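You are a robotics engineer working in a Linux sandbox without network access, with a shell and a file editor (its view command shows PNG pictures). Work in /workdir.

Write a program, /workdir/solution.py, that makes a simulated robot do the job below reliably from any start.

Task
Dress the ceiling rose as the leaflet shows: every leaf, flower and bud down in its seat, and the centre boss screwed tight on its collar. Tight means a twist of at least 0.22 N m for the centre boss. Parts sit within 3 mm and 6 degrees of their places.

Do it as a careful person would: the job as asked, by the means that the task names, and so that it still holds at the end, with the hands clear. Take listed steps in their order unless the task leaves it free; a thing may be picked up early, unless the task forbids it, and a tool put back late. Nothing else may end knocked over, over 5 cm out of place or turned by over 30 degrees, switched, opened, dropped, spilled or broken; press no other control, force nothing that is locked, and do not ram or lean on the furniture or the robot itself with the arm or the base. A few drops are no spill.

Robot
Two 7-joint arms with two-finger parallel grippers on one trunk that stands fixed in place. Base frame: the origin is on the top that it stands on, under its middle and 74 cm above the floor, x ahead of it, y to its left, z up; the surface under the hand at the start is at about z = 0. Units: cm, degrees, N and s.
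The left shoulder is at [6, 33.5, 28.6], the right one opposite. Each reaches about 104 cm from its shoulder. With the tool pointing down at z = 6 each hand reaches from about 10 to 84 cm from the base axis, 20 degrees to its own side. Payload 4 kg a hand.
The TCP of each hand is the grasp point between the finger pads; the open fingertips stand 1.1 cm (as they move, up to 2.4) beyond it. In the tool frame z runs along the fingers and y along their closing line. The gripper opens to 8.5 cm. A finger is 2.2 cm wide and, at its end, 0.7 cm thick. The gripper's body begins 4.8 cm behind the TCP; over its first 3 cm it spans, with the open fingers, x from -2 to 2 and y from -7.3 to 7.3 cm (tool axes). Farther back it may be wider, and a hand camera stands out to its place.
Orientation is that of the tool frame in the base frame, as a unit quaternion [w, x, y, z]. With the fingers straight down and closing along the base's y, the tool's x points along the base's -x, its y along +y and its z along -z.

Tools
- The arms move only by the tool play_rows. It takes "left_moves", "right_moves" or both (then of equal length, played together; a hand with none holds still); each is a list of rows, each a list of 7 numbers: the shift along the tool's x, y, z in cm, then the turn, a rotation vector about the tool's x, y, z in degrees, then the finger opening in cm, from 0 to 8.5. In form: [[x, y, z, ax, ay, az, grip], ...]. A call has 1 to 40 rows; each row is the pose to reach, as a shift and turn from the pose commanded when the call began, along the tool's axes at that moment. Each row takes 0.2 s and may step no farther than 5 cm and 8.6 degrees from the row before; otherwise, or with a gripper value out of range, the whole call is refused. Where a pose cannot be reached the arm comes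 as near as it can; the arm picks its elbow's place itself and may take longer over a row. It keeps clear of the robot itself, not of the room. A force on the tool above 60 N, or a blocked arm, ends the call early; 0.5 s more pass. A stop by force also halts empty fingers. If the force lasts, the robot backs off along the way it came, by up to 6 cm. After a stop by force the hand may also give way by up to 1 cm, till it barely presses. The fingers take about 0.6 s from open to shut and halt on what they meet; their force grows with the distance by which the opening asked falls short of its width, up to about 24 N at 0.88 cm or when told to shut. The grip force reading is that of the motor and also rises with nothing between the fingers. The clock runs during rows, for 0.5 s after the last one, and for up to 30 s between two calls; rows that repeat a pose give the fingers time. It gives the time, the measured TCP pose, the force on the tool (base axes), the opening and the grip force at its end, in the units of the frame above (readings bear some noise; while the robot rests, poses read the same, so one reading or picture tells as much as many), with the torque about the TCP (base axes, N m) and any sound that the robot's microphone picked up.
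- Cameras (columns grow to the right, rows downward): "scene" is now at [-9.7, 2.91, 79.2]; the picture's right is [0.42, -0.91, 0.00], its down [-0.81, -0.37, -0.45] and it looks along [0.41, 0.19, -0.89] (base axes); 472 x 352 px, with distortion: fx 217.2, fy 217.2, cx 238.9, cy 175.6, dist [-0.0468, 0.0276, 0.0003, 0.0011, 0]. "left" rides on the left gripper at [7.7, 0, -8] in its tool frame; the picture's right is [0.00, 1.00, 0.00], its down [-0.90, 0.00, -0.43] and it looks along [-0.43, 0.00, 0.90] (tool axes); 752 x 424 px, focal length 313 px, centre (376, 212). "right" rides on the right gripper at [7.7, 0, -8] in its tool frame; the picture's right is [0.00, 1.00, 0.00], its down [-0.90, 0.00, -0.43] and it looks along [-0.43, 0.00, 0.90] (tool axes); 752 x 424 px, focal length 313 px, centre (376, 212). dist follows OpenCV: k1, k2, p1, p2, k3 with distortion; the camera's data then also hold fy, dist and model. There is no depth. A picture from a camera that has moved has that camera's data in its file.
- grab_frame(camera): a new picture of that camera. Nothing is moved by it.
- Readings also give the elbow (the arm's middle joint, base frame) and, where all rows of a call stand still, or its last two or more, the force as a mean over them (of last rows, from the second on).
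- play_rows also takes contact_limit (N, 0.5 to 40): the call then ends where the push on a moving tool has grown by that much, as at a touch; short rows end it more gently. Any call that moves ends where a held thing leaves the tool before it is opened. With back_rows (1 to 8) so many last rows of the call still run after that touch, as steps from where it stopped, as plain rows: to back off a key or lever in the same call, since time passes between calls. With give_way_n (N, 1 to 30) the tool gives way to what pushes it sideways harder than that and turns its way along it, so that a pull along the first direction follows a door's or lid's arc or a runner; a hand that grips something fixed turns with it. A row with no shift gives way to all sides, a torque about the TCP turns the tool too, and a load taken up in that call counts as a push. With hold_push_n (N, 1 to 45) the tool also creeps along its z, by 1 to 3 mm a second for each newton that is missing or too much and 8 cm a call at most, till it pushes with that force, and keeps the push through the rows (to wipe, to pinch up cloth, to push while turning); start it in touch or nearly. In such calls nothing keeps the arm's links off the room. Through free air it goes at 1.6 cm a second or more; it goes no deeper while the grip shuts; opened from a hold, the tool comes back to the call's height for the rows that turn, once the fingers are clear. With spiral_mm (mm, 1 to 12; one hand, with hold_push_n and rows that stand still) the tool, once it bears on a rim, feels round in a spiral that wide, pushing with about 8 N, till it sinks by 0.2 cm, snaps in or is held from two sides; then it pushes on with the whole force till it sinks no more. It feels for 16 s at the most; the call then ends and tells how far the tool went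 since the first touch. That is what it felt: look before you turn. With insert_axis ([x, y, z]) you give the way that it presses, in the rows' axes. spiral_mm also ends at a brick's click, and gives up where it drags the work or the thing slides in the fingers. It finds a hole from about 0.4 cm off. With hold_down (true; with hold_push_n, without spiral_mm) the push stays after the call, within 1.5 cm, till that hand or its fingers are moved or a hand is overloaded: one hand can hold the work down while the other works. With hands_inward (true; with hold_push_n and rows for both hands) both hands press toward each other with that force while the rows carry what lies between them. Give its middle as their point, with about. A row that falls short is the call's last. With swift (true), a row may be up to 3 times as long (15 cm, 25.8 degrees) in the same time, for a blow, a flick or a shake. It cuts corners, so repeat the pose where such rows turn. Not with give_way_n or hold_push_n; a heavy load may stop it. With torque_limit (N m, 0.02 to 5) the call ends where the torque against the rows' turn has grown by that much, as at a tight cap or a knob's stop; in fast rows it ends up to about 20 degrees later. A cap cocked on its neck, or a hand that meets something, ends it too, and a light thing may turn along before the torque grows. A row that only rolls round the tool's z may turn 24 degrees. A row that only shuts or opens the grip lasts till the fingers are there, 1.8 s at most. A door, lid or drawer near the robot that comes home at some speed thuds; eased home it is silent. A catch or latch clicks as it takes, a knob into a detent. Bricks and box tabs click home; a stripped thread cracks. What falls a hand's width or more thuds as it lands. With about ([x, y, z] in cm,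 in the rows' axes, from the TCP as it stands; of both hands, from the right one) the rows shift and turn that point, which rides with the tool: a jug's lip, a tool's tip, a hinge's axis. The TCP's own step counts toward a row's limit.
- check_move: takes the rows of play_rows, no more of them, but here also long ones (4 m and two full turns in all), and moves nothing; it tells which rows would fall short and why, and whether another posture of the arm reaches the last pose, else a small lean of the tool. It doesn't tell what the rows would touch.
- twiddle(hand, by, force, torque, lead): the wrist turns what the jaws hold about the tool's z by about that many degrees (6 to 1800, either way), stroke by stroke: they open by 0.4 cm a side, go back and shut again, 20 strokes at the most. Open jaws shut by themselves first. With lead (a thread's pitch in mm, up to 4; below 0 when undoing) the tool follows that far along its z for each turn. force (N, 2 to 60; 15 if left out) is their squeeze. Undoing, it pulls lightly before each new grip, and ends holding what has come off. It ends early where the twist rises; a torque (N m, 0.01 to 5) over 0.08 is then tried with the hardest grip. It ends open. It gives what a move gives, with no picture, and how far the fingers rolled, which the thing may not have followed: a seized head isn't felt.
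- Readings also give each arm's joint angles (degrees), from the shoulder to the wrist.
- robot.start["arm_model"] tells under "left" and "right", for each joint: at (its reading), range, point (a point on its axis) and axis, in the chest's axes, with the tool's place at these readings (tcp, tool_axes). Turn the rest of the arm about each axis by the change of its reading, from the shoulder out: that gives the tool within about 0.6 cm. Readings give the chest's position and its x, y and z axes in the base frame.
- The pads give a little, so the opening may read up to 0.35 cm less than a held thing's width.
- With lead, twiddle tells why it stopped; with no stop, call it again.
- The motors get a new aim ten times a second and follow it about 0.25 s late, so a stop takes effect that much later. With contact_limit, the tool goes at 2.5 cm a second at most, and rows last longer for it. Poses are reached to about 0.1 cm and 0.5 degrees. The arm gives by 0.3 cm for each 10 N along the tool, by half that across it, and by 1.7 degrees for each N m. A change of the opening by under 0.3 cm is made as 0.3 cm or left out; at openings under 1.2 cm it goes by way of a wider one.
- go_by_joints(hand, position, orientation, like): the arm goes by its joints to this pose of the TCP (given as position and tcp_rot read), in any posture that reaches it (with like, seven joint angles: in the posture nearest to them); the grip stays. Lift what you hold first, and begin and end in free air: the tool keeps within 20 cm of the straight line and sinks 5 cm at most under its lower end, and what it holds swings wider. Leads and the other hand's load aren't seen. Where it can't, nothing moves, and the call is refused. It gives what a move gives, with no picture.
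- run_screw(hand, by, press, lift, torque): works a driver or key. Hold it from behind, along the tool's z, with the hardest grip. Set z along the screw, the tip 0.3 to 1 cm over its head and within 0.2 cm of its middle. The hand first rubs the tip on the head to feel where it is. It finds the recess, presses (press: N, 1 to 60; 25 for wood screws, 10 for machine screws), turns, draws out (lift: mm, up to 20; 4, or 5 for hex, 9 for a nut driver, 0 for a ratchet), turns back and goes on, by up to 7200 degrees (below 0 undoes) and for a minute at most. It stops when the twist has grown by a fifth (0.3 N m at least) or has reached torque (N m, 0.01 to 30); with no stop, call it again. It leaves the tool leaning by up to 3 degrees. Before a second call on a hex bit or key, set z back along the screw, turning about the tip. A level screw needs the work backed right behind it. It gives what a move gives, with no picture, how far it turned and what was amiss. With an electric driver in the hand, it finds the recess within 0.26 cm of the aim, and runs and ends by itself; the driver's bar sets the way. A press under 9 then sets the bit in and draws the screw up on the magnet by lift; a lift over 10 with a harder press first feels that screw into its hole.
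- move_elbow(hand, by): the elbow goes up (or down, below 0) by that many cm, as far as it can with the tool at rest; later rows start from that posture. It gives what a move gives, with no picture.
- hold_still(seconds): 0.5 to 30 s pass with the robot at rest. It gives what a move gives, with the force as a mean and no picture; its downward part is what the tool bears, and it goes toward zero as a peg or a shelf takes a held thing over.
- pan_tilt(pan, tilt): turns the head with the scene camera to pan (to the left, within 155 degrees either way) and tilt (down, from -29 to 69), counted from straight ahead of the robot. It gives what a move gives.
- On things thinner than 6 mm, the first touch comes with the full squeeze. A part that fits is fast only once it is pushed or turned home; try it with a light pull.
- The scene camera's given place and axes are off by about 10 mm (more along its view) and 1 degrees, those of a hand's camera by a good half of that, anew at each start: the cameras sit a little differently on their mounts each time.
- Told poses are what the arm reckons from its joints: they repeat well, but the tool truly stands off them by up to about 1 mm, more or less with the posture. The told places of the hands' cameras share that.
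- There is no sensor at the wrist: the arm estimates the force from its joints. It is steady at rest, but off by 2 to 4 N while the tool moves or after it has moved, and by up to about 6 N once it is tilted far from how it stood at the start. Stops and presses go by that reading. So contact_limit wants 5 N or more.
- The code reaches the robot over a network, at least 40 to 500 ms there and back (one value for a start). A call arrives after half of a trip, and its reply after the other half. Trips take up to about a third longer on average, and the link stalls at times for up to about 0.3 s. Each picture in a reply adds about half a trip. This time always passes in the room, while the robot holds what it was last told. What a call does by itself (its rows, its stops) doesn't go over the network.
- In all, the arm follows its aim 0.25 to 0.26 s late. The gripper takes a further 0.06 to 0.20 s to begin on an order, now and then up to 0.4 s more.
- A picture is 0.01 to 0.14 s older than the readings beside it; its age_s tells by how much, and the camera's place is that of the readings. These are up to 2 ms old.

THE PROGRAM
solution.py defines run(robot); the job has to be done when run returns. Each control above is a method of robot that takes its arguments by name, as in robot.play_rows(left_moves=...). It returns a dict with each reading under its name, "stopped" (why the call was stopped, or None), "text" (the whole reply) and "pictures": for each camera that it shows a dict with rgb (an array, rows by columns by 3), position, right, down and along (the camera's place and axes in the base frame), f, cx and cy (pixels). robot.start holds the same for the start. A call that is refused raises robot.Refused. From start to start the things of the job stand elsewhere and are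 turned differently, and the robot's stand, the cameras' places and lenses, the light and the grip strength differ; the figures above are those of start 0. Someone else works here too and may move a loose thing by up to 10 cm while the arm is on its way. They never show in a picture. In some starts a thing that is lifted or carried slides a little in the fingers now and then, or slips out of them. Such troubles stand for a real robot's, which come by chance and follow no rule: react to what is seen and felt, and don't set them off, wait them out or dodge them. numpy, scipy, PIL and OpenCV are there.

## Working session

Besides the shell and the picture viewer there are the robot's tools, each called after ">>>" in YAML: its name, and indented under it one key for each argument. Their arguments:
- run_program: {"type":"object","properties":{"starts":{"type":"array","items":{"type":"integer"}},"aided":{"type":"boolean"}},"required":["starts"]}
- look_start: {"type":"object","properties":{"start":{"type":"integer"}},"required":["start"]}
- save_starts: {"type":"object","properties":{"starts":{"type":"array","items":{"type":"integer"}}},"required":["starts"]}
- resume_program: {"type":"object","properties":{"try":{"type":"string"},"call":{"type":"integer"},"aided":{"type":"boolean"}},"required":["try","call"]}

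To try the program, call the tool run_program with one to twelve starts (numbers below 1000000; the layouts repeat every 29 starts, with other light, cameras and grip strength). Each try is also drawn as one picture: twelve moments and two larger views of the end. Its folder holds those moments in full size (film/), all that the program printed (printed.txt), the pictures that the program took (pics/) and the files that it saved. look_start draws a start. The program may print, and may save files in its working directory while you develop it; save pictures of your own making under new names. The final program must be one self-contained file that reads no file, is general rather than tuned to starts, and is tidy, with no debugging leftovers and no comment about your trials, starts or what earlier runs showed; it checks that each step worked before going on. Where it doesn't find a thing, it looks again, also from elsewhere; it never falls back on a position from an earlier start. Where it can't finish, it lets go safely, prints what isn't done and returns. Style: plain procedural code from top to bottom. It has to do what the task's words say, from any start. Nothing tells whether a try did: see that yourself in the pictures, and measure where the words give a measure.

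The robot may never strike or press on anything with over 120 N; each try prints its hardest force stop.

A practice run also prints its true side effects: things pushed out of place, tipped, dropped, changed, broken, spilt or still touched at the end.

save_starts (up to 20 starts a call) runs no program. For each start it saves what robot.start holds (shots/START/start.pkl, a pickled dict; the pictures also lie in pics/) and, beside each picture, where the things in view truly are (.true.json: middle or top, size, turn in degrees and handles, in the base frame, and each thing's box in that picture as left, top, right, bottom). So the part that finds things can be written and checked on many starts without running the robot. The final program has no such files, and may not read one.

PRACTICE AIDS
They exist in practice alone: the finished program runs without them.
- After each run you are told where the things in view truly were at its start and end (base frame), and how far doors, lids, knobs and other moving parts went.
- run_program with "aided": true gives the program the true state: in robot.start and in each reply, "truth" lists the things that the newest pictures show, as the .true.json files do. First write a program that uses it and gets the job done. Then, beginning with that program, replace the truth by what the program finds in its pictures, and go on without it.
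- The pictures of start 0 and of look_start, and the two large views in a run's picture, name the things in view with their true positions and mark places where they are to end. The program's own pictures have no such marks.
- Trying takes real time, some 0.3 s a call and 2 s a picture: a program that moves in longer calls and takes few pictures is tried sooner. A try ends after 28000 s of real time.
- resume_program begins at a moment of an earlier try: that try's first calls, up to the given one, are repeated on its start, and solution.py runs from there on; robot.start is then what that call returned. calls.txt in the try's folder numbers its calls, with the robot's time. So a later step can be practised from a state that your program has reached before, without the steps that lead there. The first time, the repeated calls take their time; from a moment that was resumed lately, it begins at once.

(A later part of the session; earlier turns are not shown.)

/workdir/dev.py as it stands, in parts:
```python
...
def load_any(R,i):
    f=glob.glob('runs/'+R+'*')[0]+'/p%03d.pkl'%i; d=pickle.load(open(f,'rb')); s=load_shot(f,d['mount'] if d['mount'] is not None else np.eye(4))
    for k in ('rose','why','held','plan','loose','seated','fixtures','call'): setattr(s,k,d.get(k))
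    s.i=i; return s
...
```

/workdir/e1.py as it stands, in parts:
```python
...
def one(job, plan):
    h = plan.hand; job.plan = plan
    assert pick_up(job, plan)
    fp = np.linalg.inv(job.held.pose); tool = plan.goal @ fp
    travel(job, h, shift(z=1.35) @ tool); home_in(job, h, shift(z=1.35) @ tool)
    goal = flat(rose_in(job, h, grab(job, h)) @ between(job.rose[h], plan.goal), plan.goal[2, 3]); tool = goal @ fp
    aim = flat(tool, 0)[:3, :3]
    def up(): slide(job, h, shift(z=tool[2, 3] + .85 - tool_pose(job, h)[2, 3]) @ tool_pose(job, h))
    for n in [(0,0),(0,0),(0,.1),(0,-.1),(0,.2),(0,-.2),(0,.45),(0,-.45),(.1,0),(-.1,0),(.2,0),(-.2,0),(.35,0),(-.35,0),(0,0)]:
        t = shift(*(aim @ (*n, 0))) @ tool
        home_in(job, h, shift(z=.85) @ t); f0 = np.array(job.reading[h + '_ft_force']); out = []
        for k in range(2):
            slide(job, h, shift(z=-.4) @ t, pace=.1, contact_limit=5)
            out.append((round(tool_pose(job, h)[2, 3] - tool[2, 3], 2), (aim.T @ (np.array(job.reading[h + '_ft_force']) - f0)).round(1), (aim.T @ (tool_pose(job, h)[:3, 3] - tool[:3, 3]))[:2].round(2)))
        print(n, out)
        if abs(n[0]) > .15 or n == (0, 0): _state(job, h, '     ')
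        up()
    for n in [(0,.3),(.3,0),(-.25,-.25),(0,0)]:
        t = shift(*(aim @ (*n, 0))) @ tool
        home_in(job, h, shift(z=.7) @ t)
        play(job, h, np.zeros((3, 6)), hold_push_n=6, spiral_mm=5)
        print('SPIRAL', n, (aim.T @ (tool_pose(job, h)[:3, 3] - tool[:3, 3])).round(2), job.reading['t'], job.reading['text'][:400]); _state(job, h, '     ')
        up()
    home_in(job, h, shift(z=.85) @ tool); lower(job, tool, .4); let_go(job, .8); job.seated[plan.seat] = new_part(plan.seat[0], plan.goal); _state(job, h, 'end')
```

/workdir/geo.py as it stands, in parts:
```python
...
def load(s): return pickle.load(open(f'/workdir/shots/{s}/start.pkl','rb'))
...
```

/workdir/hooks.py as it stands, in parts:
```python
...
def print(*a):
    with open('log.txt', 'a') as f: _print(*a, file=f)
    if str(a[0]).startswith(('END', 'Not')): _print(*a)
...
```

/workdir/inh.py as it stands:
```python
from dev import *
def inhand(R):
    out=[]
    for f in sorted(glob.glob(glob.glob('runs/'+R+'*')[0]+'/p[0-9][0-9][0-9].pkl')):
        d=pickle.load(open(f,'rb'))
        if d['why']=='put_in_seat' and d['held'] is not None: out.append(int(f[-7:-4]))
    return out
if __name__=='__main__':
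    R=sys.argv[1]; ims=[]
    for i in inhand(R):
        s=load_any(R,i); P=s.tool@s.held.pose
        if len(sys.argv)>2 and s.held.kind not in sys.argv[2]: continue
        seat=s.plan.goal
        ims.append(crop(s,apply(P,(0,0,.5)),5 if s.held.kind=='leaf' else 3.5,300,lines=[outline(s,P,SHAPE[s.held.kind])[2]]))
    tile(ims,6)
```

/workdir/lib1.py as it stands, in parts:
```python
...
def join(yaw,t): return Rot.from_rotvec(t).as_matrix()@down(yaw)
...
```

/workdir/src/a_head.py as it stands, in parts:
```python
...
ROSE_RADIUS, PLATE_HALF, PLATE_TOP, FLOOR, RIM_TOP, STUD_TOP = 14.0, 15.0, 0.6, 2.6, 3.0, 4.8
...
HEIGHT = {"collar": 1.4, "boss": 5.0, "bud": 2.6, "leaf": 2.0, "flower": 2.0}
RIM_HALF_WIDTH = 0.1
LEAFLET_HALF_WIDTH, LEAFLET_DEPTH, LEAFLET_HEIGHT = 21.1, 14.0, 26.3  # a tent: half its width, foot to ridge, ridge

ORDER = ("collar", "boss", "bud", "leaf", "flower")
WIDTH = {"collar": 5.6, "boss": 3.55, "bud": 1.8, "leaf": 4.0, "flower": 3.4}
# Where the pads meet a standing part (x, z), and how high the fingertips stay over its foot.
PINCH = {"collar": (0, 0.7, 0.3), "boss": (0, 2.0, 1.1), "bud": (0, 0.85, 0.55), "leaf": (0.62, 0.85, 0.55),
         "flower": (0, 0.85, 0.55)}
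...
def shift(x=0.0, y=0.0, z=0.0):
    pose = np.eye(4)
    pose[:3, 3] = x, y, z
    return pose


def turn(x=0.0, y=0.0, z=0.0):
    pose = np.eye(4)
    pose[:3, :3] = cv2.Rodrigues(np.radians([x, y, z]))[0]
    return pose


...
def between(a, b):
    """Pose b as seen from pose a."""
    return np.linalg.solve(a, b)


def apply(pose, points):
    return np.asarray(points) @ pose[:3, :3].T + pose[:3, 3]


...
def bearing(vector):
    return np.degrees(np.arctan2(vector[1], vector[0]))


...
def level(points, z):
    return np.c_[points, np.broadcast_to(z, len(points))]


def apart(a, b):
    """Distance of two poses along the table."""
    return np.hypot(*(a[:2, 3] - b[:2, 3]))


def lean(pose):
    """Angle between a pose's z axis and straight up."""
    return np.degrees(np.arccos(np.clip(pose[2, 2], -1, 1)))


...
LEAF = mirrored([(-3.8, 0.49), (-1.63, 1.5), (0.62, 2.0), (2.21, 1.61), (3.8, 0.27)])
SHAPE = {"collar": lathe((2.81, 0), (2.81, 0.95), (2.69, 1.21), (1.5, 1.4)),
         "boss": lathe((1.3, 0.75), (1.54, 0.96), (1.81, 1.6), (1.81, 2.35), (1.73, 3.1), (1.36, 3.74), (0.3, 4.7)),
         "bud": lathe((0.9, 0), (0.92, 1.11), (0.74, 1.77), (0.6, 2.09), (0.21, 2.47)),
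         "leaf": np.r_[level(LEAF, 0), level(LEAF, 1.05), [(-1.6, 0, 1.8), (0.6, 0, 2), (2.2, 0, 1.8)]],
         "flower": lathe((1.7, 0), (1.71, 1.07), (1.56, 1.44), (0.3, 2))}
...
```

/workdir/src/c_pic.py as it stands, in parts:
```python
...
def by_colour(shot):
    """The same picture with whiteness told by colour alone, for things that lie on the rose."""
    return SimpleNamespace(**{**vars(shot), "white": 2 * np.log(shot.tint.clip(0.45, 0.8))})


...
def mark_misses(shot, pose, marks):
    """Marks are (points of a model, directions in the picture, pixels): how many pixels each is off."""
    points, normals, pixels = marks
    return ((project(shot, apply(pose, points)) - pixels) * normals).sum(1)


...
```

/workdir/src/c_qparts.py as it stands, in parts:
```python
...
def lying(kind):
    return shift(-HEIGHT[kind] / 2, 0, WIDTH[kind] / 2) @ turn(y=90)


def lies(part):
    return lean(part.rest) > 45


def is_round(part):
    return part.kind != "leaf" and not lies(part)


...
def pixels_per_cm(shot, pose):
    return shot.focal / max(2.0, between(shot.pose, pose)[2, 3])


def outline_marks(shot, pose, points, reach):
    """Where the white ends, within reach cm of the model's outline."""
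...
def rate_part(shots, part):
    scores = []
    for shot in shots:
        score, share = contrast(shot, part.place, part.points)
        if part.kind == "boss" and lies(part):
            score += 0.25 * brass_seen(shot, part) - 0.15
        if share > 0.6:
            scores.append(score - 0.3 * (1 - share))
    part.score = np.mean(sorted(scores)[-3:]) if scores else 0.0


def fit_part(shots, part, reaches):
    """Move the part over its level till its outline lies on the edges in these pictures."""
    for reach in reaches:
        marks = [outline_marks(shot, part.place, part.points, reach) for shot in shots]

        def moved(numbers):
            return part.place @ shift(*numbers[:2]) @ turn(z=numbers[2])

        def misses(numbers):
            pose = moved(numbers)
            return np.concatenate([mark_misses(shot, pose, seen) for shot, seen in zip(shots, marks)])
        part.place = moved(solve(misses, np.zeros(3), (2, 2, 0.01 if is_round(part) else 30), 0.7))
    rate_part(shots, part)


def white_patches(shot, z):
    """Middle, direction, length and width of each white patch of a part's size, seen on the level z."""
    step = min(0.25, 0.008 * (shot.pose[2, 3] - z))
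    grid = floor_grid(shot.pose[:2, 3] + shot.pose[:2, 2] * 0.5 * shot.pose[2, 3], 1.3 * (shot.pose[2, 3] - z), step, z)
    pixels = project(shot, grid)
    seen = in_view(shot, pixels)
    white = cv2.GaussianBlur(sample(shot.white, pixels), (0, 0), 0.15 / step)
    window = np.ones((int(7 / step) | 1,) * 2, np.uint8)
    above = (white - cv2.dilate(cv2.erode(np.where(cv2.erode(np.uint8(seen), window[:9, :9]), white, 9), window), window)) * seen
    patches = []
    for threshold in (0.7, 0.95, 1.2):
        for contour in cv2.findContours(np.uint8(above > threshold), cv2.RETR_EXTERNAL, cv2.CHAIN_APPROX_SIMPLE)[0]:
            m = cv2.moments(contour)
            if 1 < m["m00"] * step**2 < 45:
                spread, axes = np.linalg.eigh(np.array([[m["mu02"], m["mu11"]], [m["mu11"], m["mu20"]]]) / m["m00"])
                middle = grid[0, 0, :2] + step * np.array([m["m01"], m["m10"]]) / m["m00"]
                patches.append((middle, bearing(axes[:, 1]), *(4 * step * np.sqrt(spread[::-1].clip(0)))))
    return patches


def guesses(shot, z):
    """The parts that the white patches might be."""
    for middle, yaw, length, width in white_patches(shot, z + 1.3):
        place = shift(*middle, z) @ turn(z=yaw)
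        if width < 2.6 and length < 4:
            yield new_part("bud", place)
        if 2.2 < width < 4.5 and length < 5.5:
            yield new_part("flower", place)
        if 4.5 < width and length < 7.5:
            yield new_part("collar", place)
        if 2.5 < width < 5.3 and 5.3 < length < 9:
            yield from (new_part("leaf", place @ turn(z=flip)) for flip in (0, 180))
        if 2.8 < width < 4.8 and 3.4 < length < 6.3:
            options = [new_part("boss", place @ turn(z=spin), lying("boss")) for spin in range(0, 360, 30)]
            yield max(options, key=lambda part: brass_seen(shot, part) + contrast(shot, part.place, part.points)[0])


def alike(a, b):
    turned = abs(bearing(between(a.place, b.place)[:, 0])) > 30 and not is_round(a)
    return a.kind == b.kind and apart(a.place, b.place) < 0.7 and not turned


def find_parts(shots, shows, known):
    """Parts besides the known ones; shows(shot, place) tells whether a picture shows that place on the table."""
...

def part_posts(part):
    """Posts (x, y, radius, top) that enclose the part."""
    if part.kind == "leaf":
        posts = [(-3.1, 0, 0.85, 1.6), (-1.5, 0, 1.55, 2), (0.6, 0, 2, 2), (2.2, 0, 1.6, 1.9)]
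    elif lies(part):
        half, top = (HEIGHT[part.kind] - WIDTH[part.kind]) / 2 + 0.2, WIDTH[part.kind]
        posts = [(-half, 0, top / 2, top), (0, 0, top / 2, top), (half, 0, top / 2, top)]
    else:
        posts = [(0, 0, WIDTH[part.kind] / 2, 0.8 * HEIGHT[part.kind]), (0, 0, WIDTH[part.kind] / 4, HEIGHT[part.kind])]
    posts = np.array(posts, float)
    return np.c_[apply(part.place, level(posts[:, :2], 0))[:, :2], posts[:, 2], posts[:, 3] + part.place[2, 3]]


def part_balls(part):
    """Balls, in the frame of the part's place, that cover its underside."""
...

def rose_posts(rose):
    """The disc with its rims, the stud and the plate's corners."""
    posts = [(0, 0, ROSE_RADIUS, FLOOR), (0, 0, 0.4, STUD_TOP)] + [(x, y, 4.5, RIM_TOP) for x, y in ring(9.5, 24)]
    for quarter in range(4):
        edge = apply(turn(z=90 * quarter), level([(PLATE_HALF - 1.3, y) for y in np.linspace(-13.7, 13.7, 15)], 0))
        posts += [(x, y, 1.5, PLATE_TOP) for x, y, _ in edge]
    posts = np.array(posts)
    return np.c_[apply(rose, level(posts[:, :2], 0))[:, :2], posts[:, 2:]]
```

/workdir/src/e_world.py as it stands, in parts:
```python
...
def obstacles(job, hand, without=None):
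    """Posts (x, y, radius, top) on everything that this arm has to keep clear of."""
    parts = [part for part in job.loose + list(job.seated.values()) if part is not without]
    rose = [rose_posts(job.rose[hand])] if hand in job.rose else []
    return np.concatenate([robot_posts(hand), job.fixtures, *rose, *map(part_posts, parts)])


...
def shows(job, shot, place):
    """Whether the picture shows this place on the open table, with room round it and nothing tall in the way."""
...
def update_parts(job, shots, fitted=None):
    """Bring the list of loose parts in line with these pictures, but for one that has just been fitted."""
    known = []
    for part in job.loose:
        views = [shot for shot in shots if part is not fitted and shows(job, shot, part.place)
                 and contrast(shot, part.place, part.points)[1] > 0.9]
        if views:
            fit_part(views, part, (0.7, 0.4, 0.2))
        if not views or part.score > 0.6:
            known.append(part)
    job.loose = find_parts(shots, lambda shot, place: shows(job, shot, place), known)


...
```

View /workdir/v/a.png

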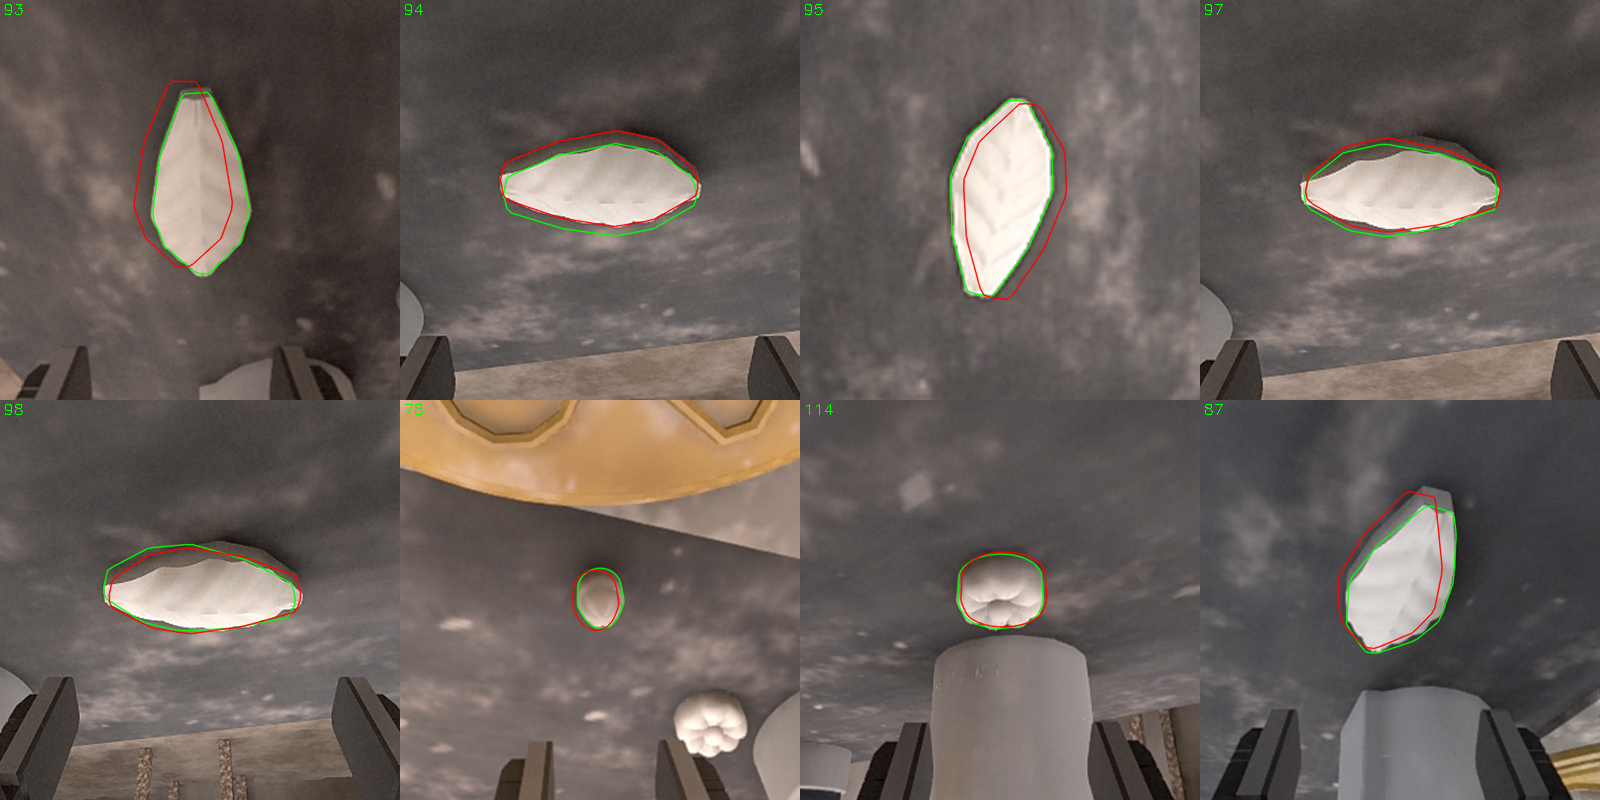

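```bash
cd /workdir; cp -r src src_v1; python3 - <<'E'
import re
def sub(f,a,b,n=1):
    s=open(f).read(); assert s.count(a)>=1,(f,a); open(f,'w').write(s.replace(a,b) if n==0 else s.replace(a,b,n))
def func(f,name,new):
    s=open(f).read(); m=re.search(r'^def '+name+r'\(.*?(?=^\n\n|\Z)',s,re.S|re.M); assert m,(f,name)
    open(f,'w').write(s[:m.start()]+(new.strip('\n')+'\n' if new else '')+s[m.end()+(0 if new else 2):])
open('ed.py','w').write('''import re
def sub(f,a,b,n=1):
    f='/workdir/src/'+f+'.py'; s=open(f).read(); assert s.count(a)>=1,(f,a); open(f,'w').write(s.replace(a,b) if n==0 else s.replace(a,b,n))
def func(f,name,new):
    f='/workdir/src/'+f+'.py'; s=open(f).read(); m=re.search(r'^def '+name+r'\\(.*?(?=^\\n\\n|\\Z)',s,re.S|re.M); assert m,(f,name)
    open(f,'w').write(s[:m.start()]+(new.strip('\\n')+'\\n' if new else '')+s[m.end()+(0 if new else 2):])
''')
E
cat > t.py <<'E'
from ed import *
sub('a_head','RIM_HALF_WIDTH = 0.1\n','RIM_HALF_WIDTH = 0.1\nROSE_TO_WALL = 44.0\n')
sub('a_head','"flower": 3.4}\n','"flower": 3.4}\nLEAF_LENGTH = 7.6\n')
sub('a_head','''"leaf": np.r_[level(LEAF, 0), level(LEAF, 1.05), [(-1.6, 0, 1.8), (0.6, 0, 2), (2.2, 0, 1.8)]],''','''"leaf": np.r_[level(1.012 * LEAF, 0), level(1.012 * LEAF, 1.1), level([(-1.6, 0), (0.6, 0), (2.2, 0), (3.85, 0)], (1.8, 2, 1.8, 1.35))],''')
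P='c_qparts'
func(P,'new_part','''
def resting(kind, turns):
    """How a part rests after so many quarter turns about y: on its foot, on its side or on its face."""
    if turns == 0:
        return np.eye(4)
    return shift(z=(WIDTH if turns == 1 else HEIGHT)[kind] / 2) @ turn(y=90 * turns) @ turn(z=90) @ shift(z=-HEIGHT[kind] / 2)


def new_part(kind, place, turns=0):
    """A part whose pose is place @ rest: place is level, rest is the way it stands or lies there."""
    rest = resting(kind, turns)
    return SimpleNamespace(kind=kind, place=place, turns=turns, rest=rest, points=apply(rest, SHAPE[kind]), score=0.0, misfit=1.0)
''')
func(P,'lying','')
func(P,'lies','''
def on_rose(part):
    return part.place[2, 3] > PLATE_TOP
''')
sub(P,'part.kind != "leaf" and not lies(part)','part.kind != "leaf" and part.turns != 1')
sub(P,'if part.kind == "boss" and lies(part):','if part.kind == "boss" and part.turns == 1:')
sub(P,'''(2, 2, 0.01 if is_round(part) else 30), 0.7))
    rate_part(shots, part)
''','''(2, 2, 0.01 if is_round(part) else 30), 0.7))
    rate_part(shots, part)
    gaps = np.concatenate([mark_misses(shot, part.place, outline_marks(shot, part.place, part.points, 0.4))
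                           / pixels_per_cm(shot, part.place) for shot in shots])
    part.misfit = np.abs(gaps).mean() if len(gaps) > 8 else 1.0


def merit(part):
    """How well a fitted part explains its pictures; one that has toppled must do so more clearly."""
    return part.score - 5 * part.misfit - 0.06 * (part.turns > 0)


def recognise(shots, part):
    """Of all the ways in which this part may rest about here, the one that the pictures bear out best."""
    if on_rose(part):
        shots = [by_colour(shot) for shot in shots]
    first = new_part(part.kind, part.place, part.turns)
    fit_part(shots, first, (0.7, 0.4, 0.2, 0.15))
    others = []
    for turns in range(3 if part.kind in ("leaf", "flower") else 2):
        options = [new_part(part.kind, first.place @ turn(z=spin), turns) for spin in range(0, 360, 30)]
        for option in options:
            rate_part(shots, option)
        others += options[:1] if is_round(options[0]) else sorted(options, key=lambda option: -option.score)[:2]
    if part.kind == "leaf":  # a wall in the shade is as dark as the table
        others += [SimpleNamespace(**{**vars(other), "points": other.points[other.points[:, 2] > 0.5]}) for other in others[:2]]
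    for other in others:
        fit_part(shots, other, (0.7, 0.4, 0.2, 0.15))
    best = max(others, key=merit)
    return best if merit(best) > merit(first) + 0.06 else first
''')
sub(P,'''            yield new_part("flower", place)
''','''            yield from (new_part("flower", place), new_part("boss", place))
''')
sub(P,'lying("boss"))','1)')
func(P,'alike','''
def alike(a, b):
    """Whether two parts are the same in kind, in the way they rest and in direction, and nearly in place."""
    turned = abs(bearing(between(a.place, b.place)[:, 0])) > 30 and not is_round(a)
    return (a.kind, a.turns) == (b.kind, b.turns) and apart(a.place, b.place) < 0.7 and not turned
''')
func(P,'find_parts','''
def with_best(known, tried, least):
    """The known parts and the best of the tried ones that stand clear of them."""
    parts = list(known)
    for part in sorted(tried, key=merit, reverse=True):
        if part.score > least and all(apart(part.place, other.place) > 2.8 for other in parts):
            parts.append(part)
    return parts


def find_parts(shots, shows, known):
    """Parts besides the known ones; shows(shot, place) tells whether a picture shows that place on the table."""
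    tried = []
    for part in (part for shot in shots for part in guesses(shot, 0) if shows(shot, part.place)):
        if not any(alike(part, other) for other in tried) and all(apart(part.place, other.place) > 1.5 for other in known):
            fit_part([shot for shot in shots if shows(shot, part.place)], part, (0.7, 0.4, 0.2))
            tried.append(part)
    return with_best(known, tried, 0.7)


def find_strays(shots, shows, known, kinds, z):
    """The same for parts of these kinds that rest in any way on the level z."""
    tried, taken = [], [part.place for part in known]
    for shot in shots if kinds else []:
        for middle, yaw, length, _ in white_patches(by_colour(shot) if z else shot, z + 1.3):
            place = shift(*middle, z) @ turn(z=yaw)
            if length < 9 and shows(shot, place) and all(apart(place, other) > 1.5 for other in taken):
                taken.append(place)
                tried += [recognise([view for view in shots if shows(view, place)], new_part(kind, place)) for kind in kinds]
    return with_best(known, tried, 0.55 if z else 0.75)
''')
func(P,'part_posts','''
def part_posts(part):
    """Posts (x, y, radius, top) that enclose the part."""
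    if part.turns:
        x, y, top = np.abs(part.points).max(0)
        radius = min(x, y)
        posts = [(k * (x - 0.8 * radius) * (x > y + 0.1), k * (y - 0.8 * radius) * (y > x + 0.1), radius, top) for k in (-1, 0, 1)]
    elif part.kind == "leaf":
        posts = [(-3.1, 0, 0.85, 1.6), (-1.5, 0, 1.55, 2), (0.6, 0, 2, 2), (2.2, 0, 1.6, 1.9)]
    else:
        posts = [(0, 0, WIDTH[part.kind] / 2, 0.8 * HEIGHT[part.kind]), (0, 0, WIDTH[part.kind] / 4, HEIGHT[part.kind])]
    posts = np.array(posts, float)
    return np.c_[apply(part.place, level(posts[:, :2], 0))[:, :2], posts[:, 2], posts[:, 3] + part.place[2, 3]]
''')
sub(P,'''def rose_posts(rose):''','''def wall_posts(middle):
    """The wall behind the table, as one very wide post."""
    return np.array([(middle[0] + ROSE_TO_WALL + 5000, middle[1], 5000, 300)])


def rose_posts(rose):''')
E
python3 t.py; cat > t.py <<'E'
from dev import *
from inh import inhand
import __main__
class Conv(SimpleNamespace): pass
def conv(p): return new_part(p.kind,p.place,int(lean(p.rest)>45))
t0=time.time(); n=0
for R in ('015_start19','015_start12','015_start0','015_start20','015_start7'):
    for f in sorted(glob.glob(f'runs/{R}/p[0-9][0-9][0-9].pkl')):
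        d=pickle.load(open(f,'rb'))
        if d['why']!='pick_up' or not any(p is d['plan'].part for p in d['loose']): continue
        i=int(f[-7:-4]); s=load_any(R,i); p=conv(s.plan.part); q=recognise([s],p); n+=1
        yaw=bearing(between(p.place,q.place)[:,0])
        if q.turns!=p.turns or (abs(yaw)>30 and not is_round(q)) or q.score<.9 or q.misfit>.08 or len(q.points)!=len(p.points): print(R,i,p.kind,p.turns,'->',q.turns,'yaw %.0f d %.2f score %.2f misfit %.3f'%(yaw,apart(p.place,q.place),q.score,q.misfit),len(q.points)!=len(p.points))
print(n,(time.time()-t0)/n)
for R in ('015_start19','015_start12','015_start0','015_start20','015_start7'):
    out=[]
    for i in inhand(R):
        s=load_any(R,i)
        if s.held.kind!='leaf': continue
        P=s.tool@s.held.pose; o=[]
        for sh in (by_colour(s),s):
            p=new_part('leaf',P); fit_part([sh],p,(.4,.25,.15)); d=between(P,p.place); o.append('%.2f %.2f %.1f m%.2f'%(*d[:2,3],bearing(d[:,0]),p.misfit))
        print(R,i,' | '.join(o))
E
OMP_NUM_THREADS=1 python3 t.py
```

```text
015_start19 37 boss 1 -> 0 yaw -4 d 0.90 score 0.71 misfit 0.041 False
015_start19 94 leaf 0 -> 0 yaw -0 d 0.08 score 1.00 misfit 0.034 True
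015_start19 97 leaf 0 -> 0 yaw -179 d 0.17 score 1.00 misfit 0.035 True
015_start19 99 leaf 0 -> 0 yaw -179 d 0.41 score 1.00 misfit 0.024 False
015_start19 102 leaf 0 -> 0 yaw -179 d 0.06 score 1.00 misfit 0.013 False
015_start19 105 leaf 0 -> 0 yaw -180 d 0.08 score 1.00 misfit 0.013 False
015_start19 108 leaf 0 -> 0 yaw 180 d 0.03 score 1.00 misfit 0.013 False
015_start19 111 leaf 0 -> 0 yaw -179 d 0.08 score 1.00 misfit 0.013 False
015_start12 37 boss 1 -> 1 yaw -0 d 0.09 score 0.85 misfit 0.033 False
015_start12 78 bud 0 -> 0 yaw -0 d 0.21 score 0.75 misfit 0.093 False
015_start12 106 leaf 0 -> 2 yaw -88 d 0.35 score 1.00 misfit 0.031 False
015_start12 128 flower 0 -> 0 yaw -0 d 0.20 score 0.89 misfit 0.060 False
015_start0 57 bud 0 -> 0 yaw -0 d 0.27 score 0.86 misfit 0.082 False
015_start0 87 leaf 0 -> 0 yaw -2 d 0.41 score 1.00 misfit 0.038 True
015_start20 62 bud 0 -> 0 yaw -0 d 0.20 score 0.89 misfit 0.035 False
015_start20 84 leaf 0 -> 0 yaw -2 d 0.45 score 1.00 misfit 0.018 True
015_start7 57 bud 0 -> 0 yaw -0 d 0.00 score -0.04 misfit 1.000 False
015_start7 114 flower 0 -> 0 yaw -0 d 0.18 score 0.80 misfit 0.075 False
141 0.0917054406294586
015_start19 75 -0.28 0.07 -0.5 m0.02 | -0.28 0.07 -0.5 m0.02
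015_start19 79 -0.14 0.11 0.5 m0.02 | -0.13 0.11 0.4 m0.02
015_start19 83 -0.19 0.04 -0.3 m0.05 | -0.19 0.04 -0.3 m0.06
015_start19 87 0.01 -0.03 -0.6 m0.02 | 0.04 -0.03 -0.3 m0.03
015_start19 91 0.27 -0.07 -0.1 m0.03 | 0.29 -0.06 -0.0 m0.06
015_start19 101 -0.53 0.02 -1.3 m0.14 | 0.02 -0.01 1.2 m0.16
015_start19 104 -0.58 0.00 -2.4 m0.15 | 0.05 0.04 0.7 m0.16
015_start19 107 -0.57 0.00 -2.3 m0.13 | 0.06 -0.00 -0.4 m0.16
015_start19 110 -0.53 0.04 -0.0 m0.13 | 0.07 0.04 0.3 m0.17
015_start19 117 0.04 0.02 -1.2 m0.05 | 0.11 0.01 -1.7 m0.08
015_start12 84 -0.13 0.03 0.4 m0.07 | -0.14 0.02 0.3 m0.02
015_start12 88 -0.10 0.01 0.3 m0.03 | -0.10 0.01 0.5 m0.03
015_start12 92 -0.12 0.02 -0.1 m0.02 | -0.12 0.02 -0.1 m0.03
015_start12 98 0.10 -0.05 4.1 m0.02 | 0.10 -0.05 4.2 m0.02
015_start12 108 0.14 0.16 -2.9 m0.06 | 0.12 -0.08 3.5 m0.16
015_start12 114 -0.02 0.03 1.1 m0.04 | -0.02 0.04 1.4 m0.04
015_start0 67 -0.16 -0.00 0.7 m0.05 | -0.16 -0.00 0.6 m0.03
015_start0 71 0.01 -0.04 -0.4 m0.04 | 0.07 -0.05 -0.0 m0.03
015_start0 75 -0.05 -0.03 0.6 m0.10 | -0.06 -0.03 0.7 m0.04
015_start0 79 -0.13 0.01 0.6 m0.04 | -0.14 0.03 0.1 m0.03
015_start0 85 -0.06 -0.00 -0.5 m0.03 | -0.01 0.01 -0.8 m0.03
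015_start0 91 -0.17 0.09 -0.3 m0.03 | -0.16 0.09 -0.6 m0.03
015_start20 70 0.12 -0.08 0.1 m0.01 | 0.14 -0.09 -0.2 m0.04
015_start20 74 -0.19 -0.08 -0.7 m0.03 | -0.18 -0.08 -0.7 m0.03
015_start20 78 -0.27 -0.02 0.0 m0.04 | -0.28 -0.02 -0.0 m0.03
015_start20 82 0.07 0.06 0.7 m0.03 | 0.11 0.05 0.1 m0.02
015_start20 88 -0.04 -0.02 0.4 m0.02 | 0.01 -0.03 0.1 m0.03
015_start20 94 0.12 0.02 -0.4 m0.01 | 0.15 0.02 -0.5 m0.03
015_start7 70 -0.05 -0.12 0.5 m0.08 | -0.06 -0.12 0.3 m0.02
015_start7 74 -0.00 0.11 0.8 m0.04 | 0.04 0.10 0.3 m0.04
015_start7 78 -0.03 -0.11 0.1 m0.05 | -0.03 -0.11 0.1 m0.05
015_start7 82 0.00 -0.03 -1.1 m0.05 | 0.00 -0.03 -1.0 m0.04
015_start7 86 0.08 0.04 -0.2 m0.01 | 0.11 0.05 0.3 m0.02
015_start7 92 -0.15 -0.02 2.7 m0.08 | 0.24 0.04 -0.4 m0.07
```

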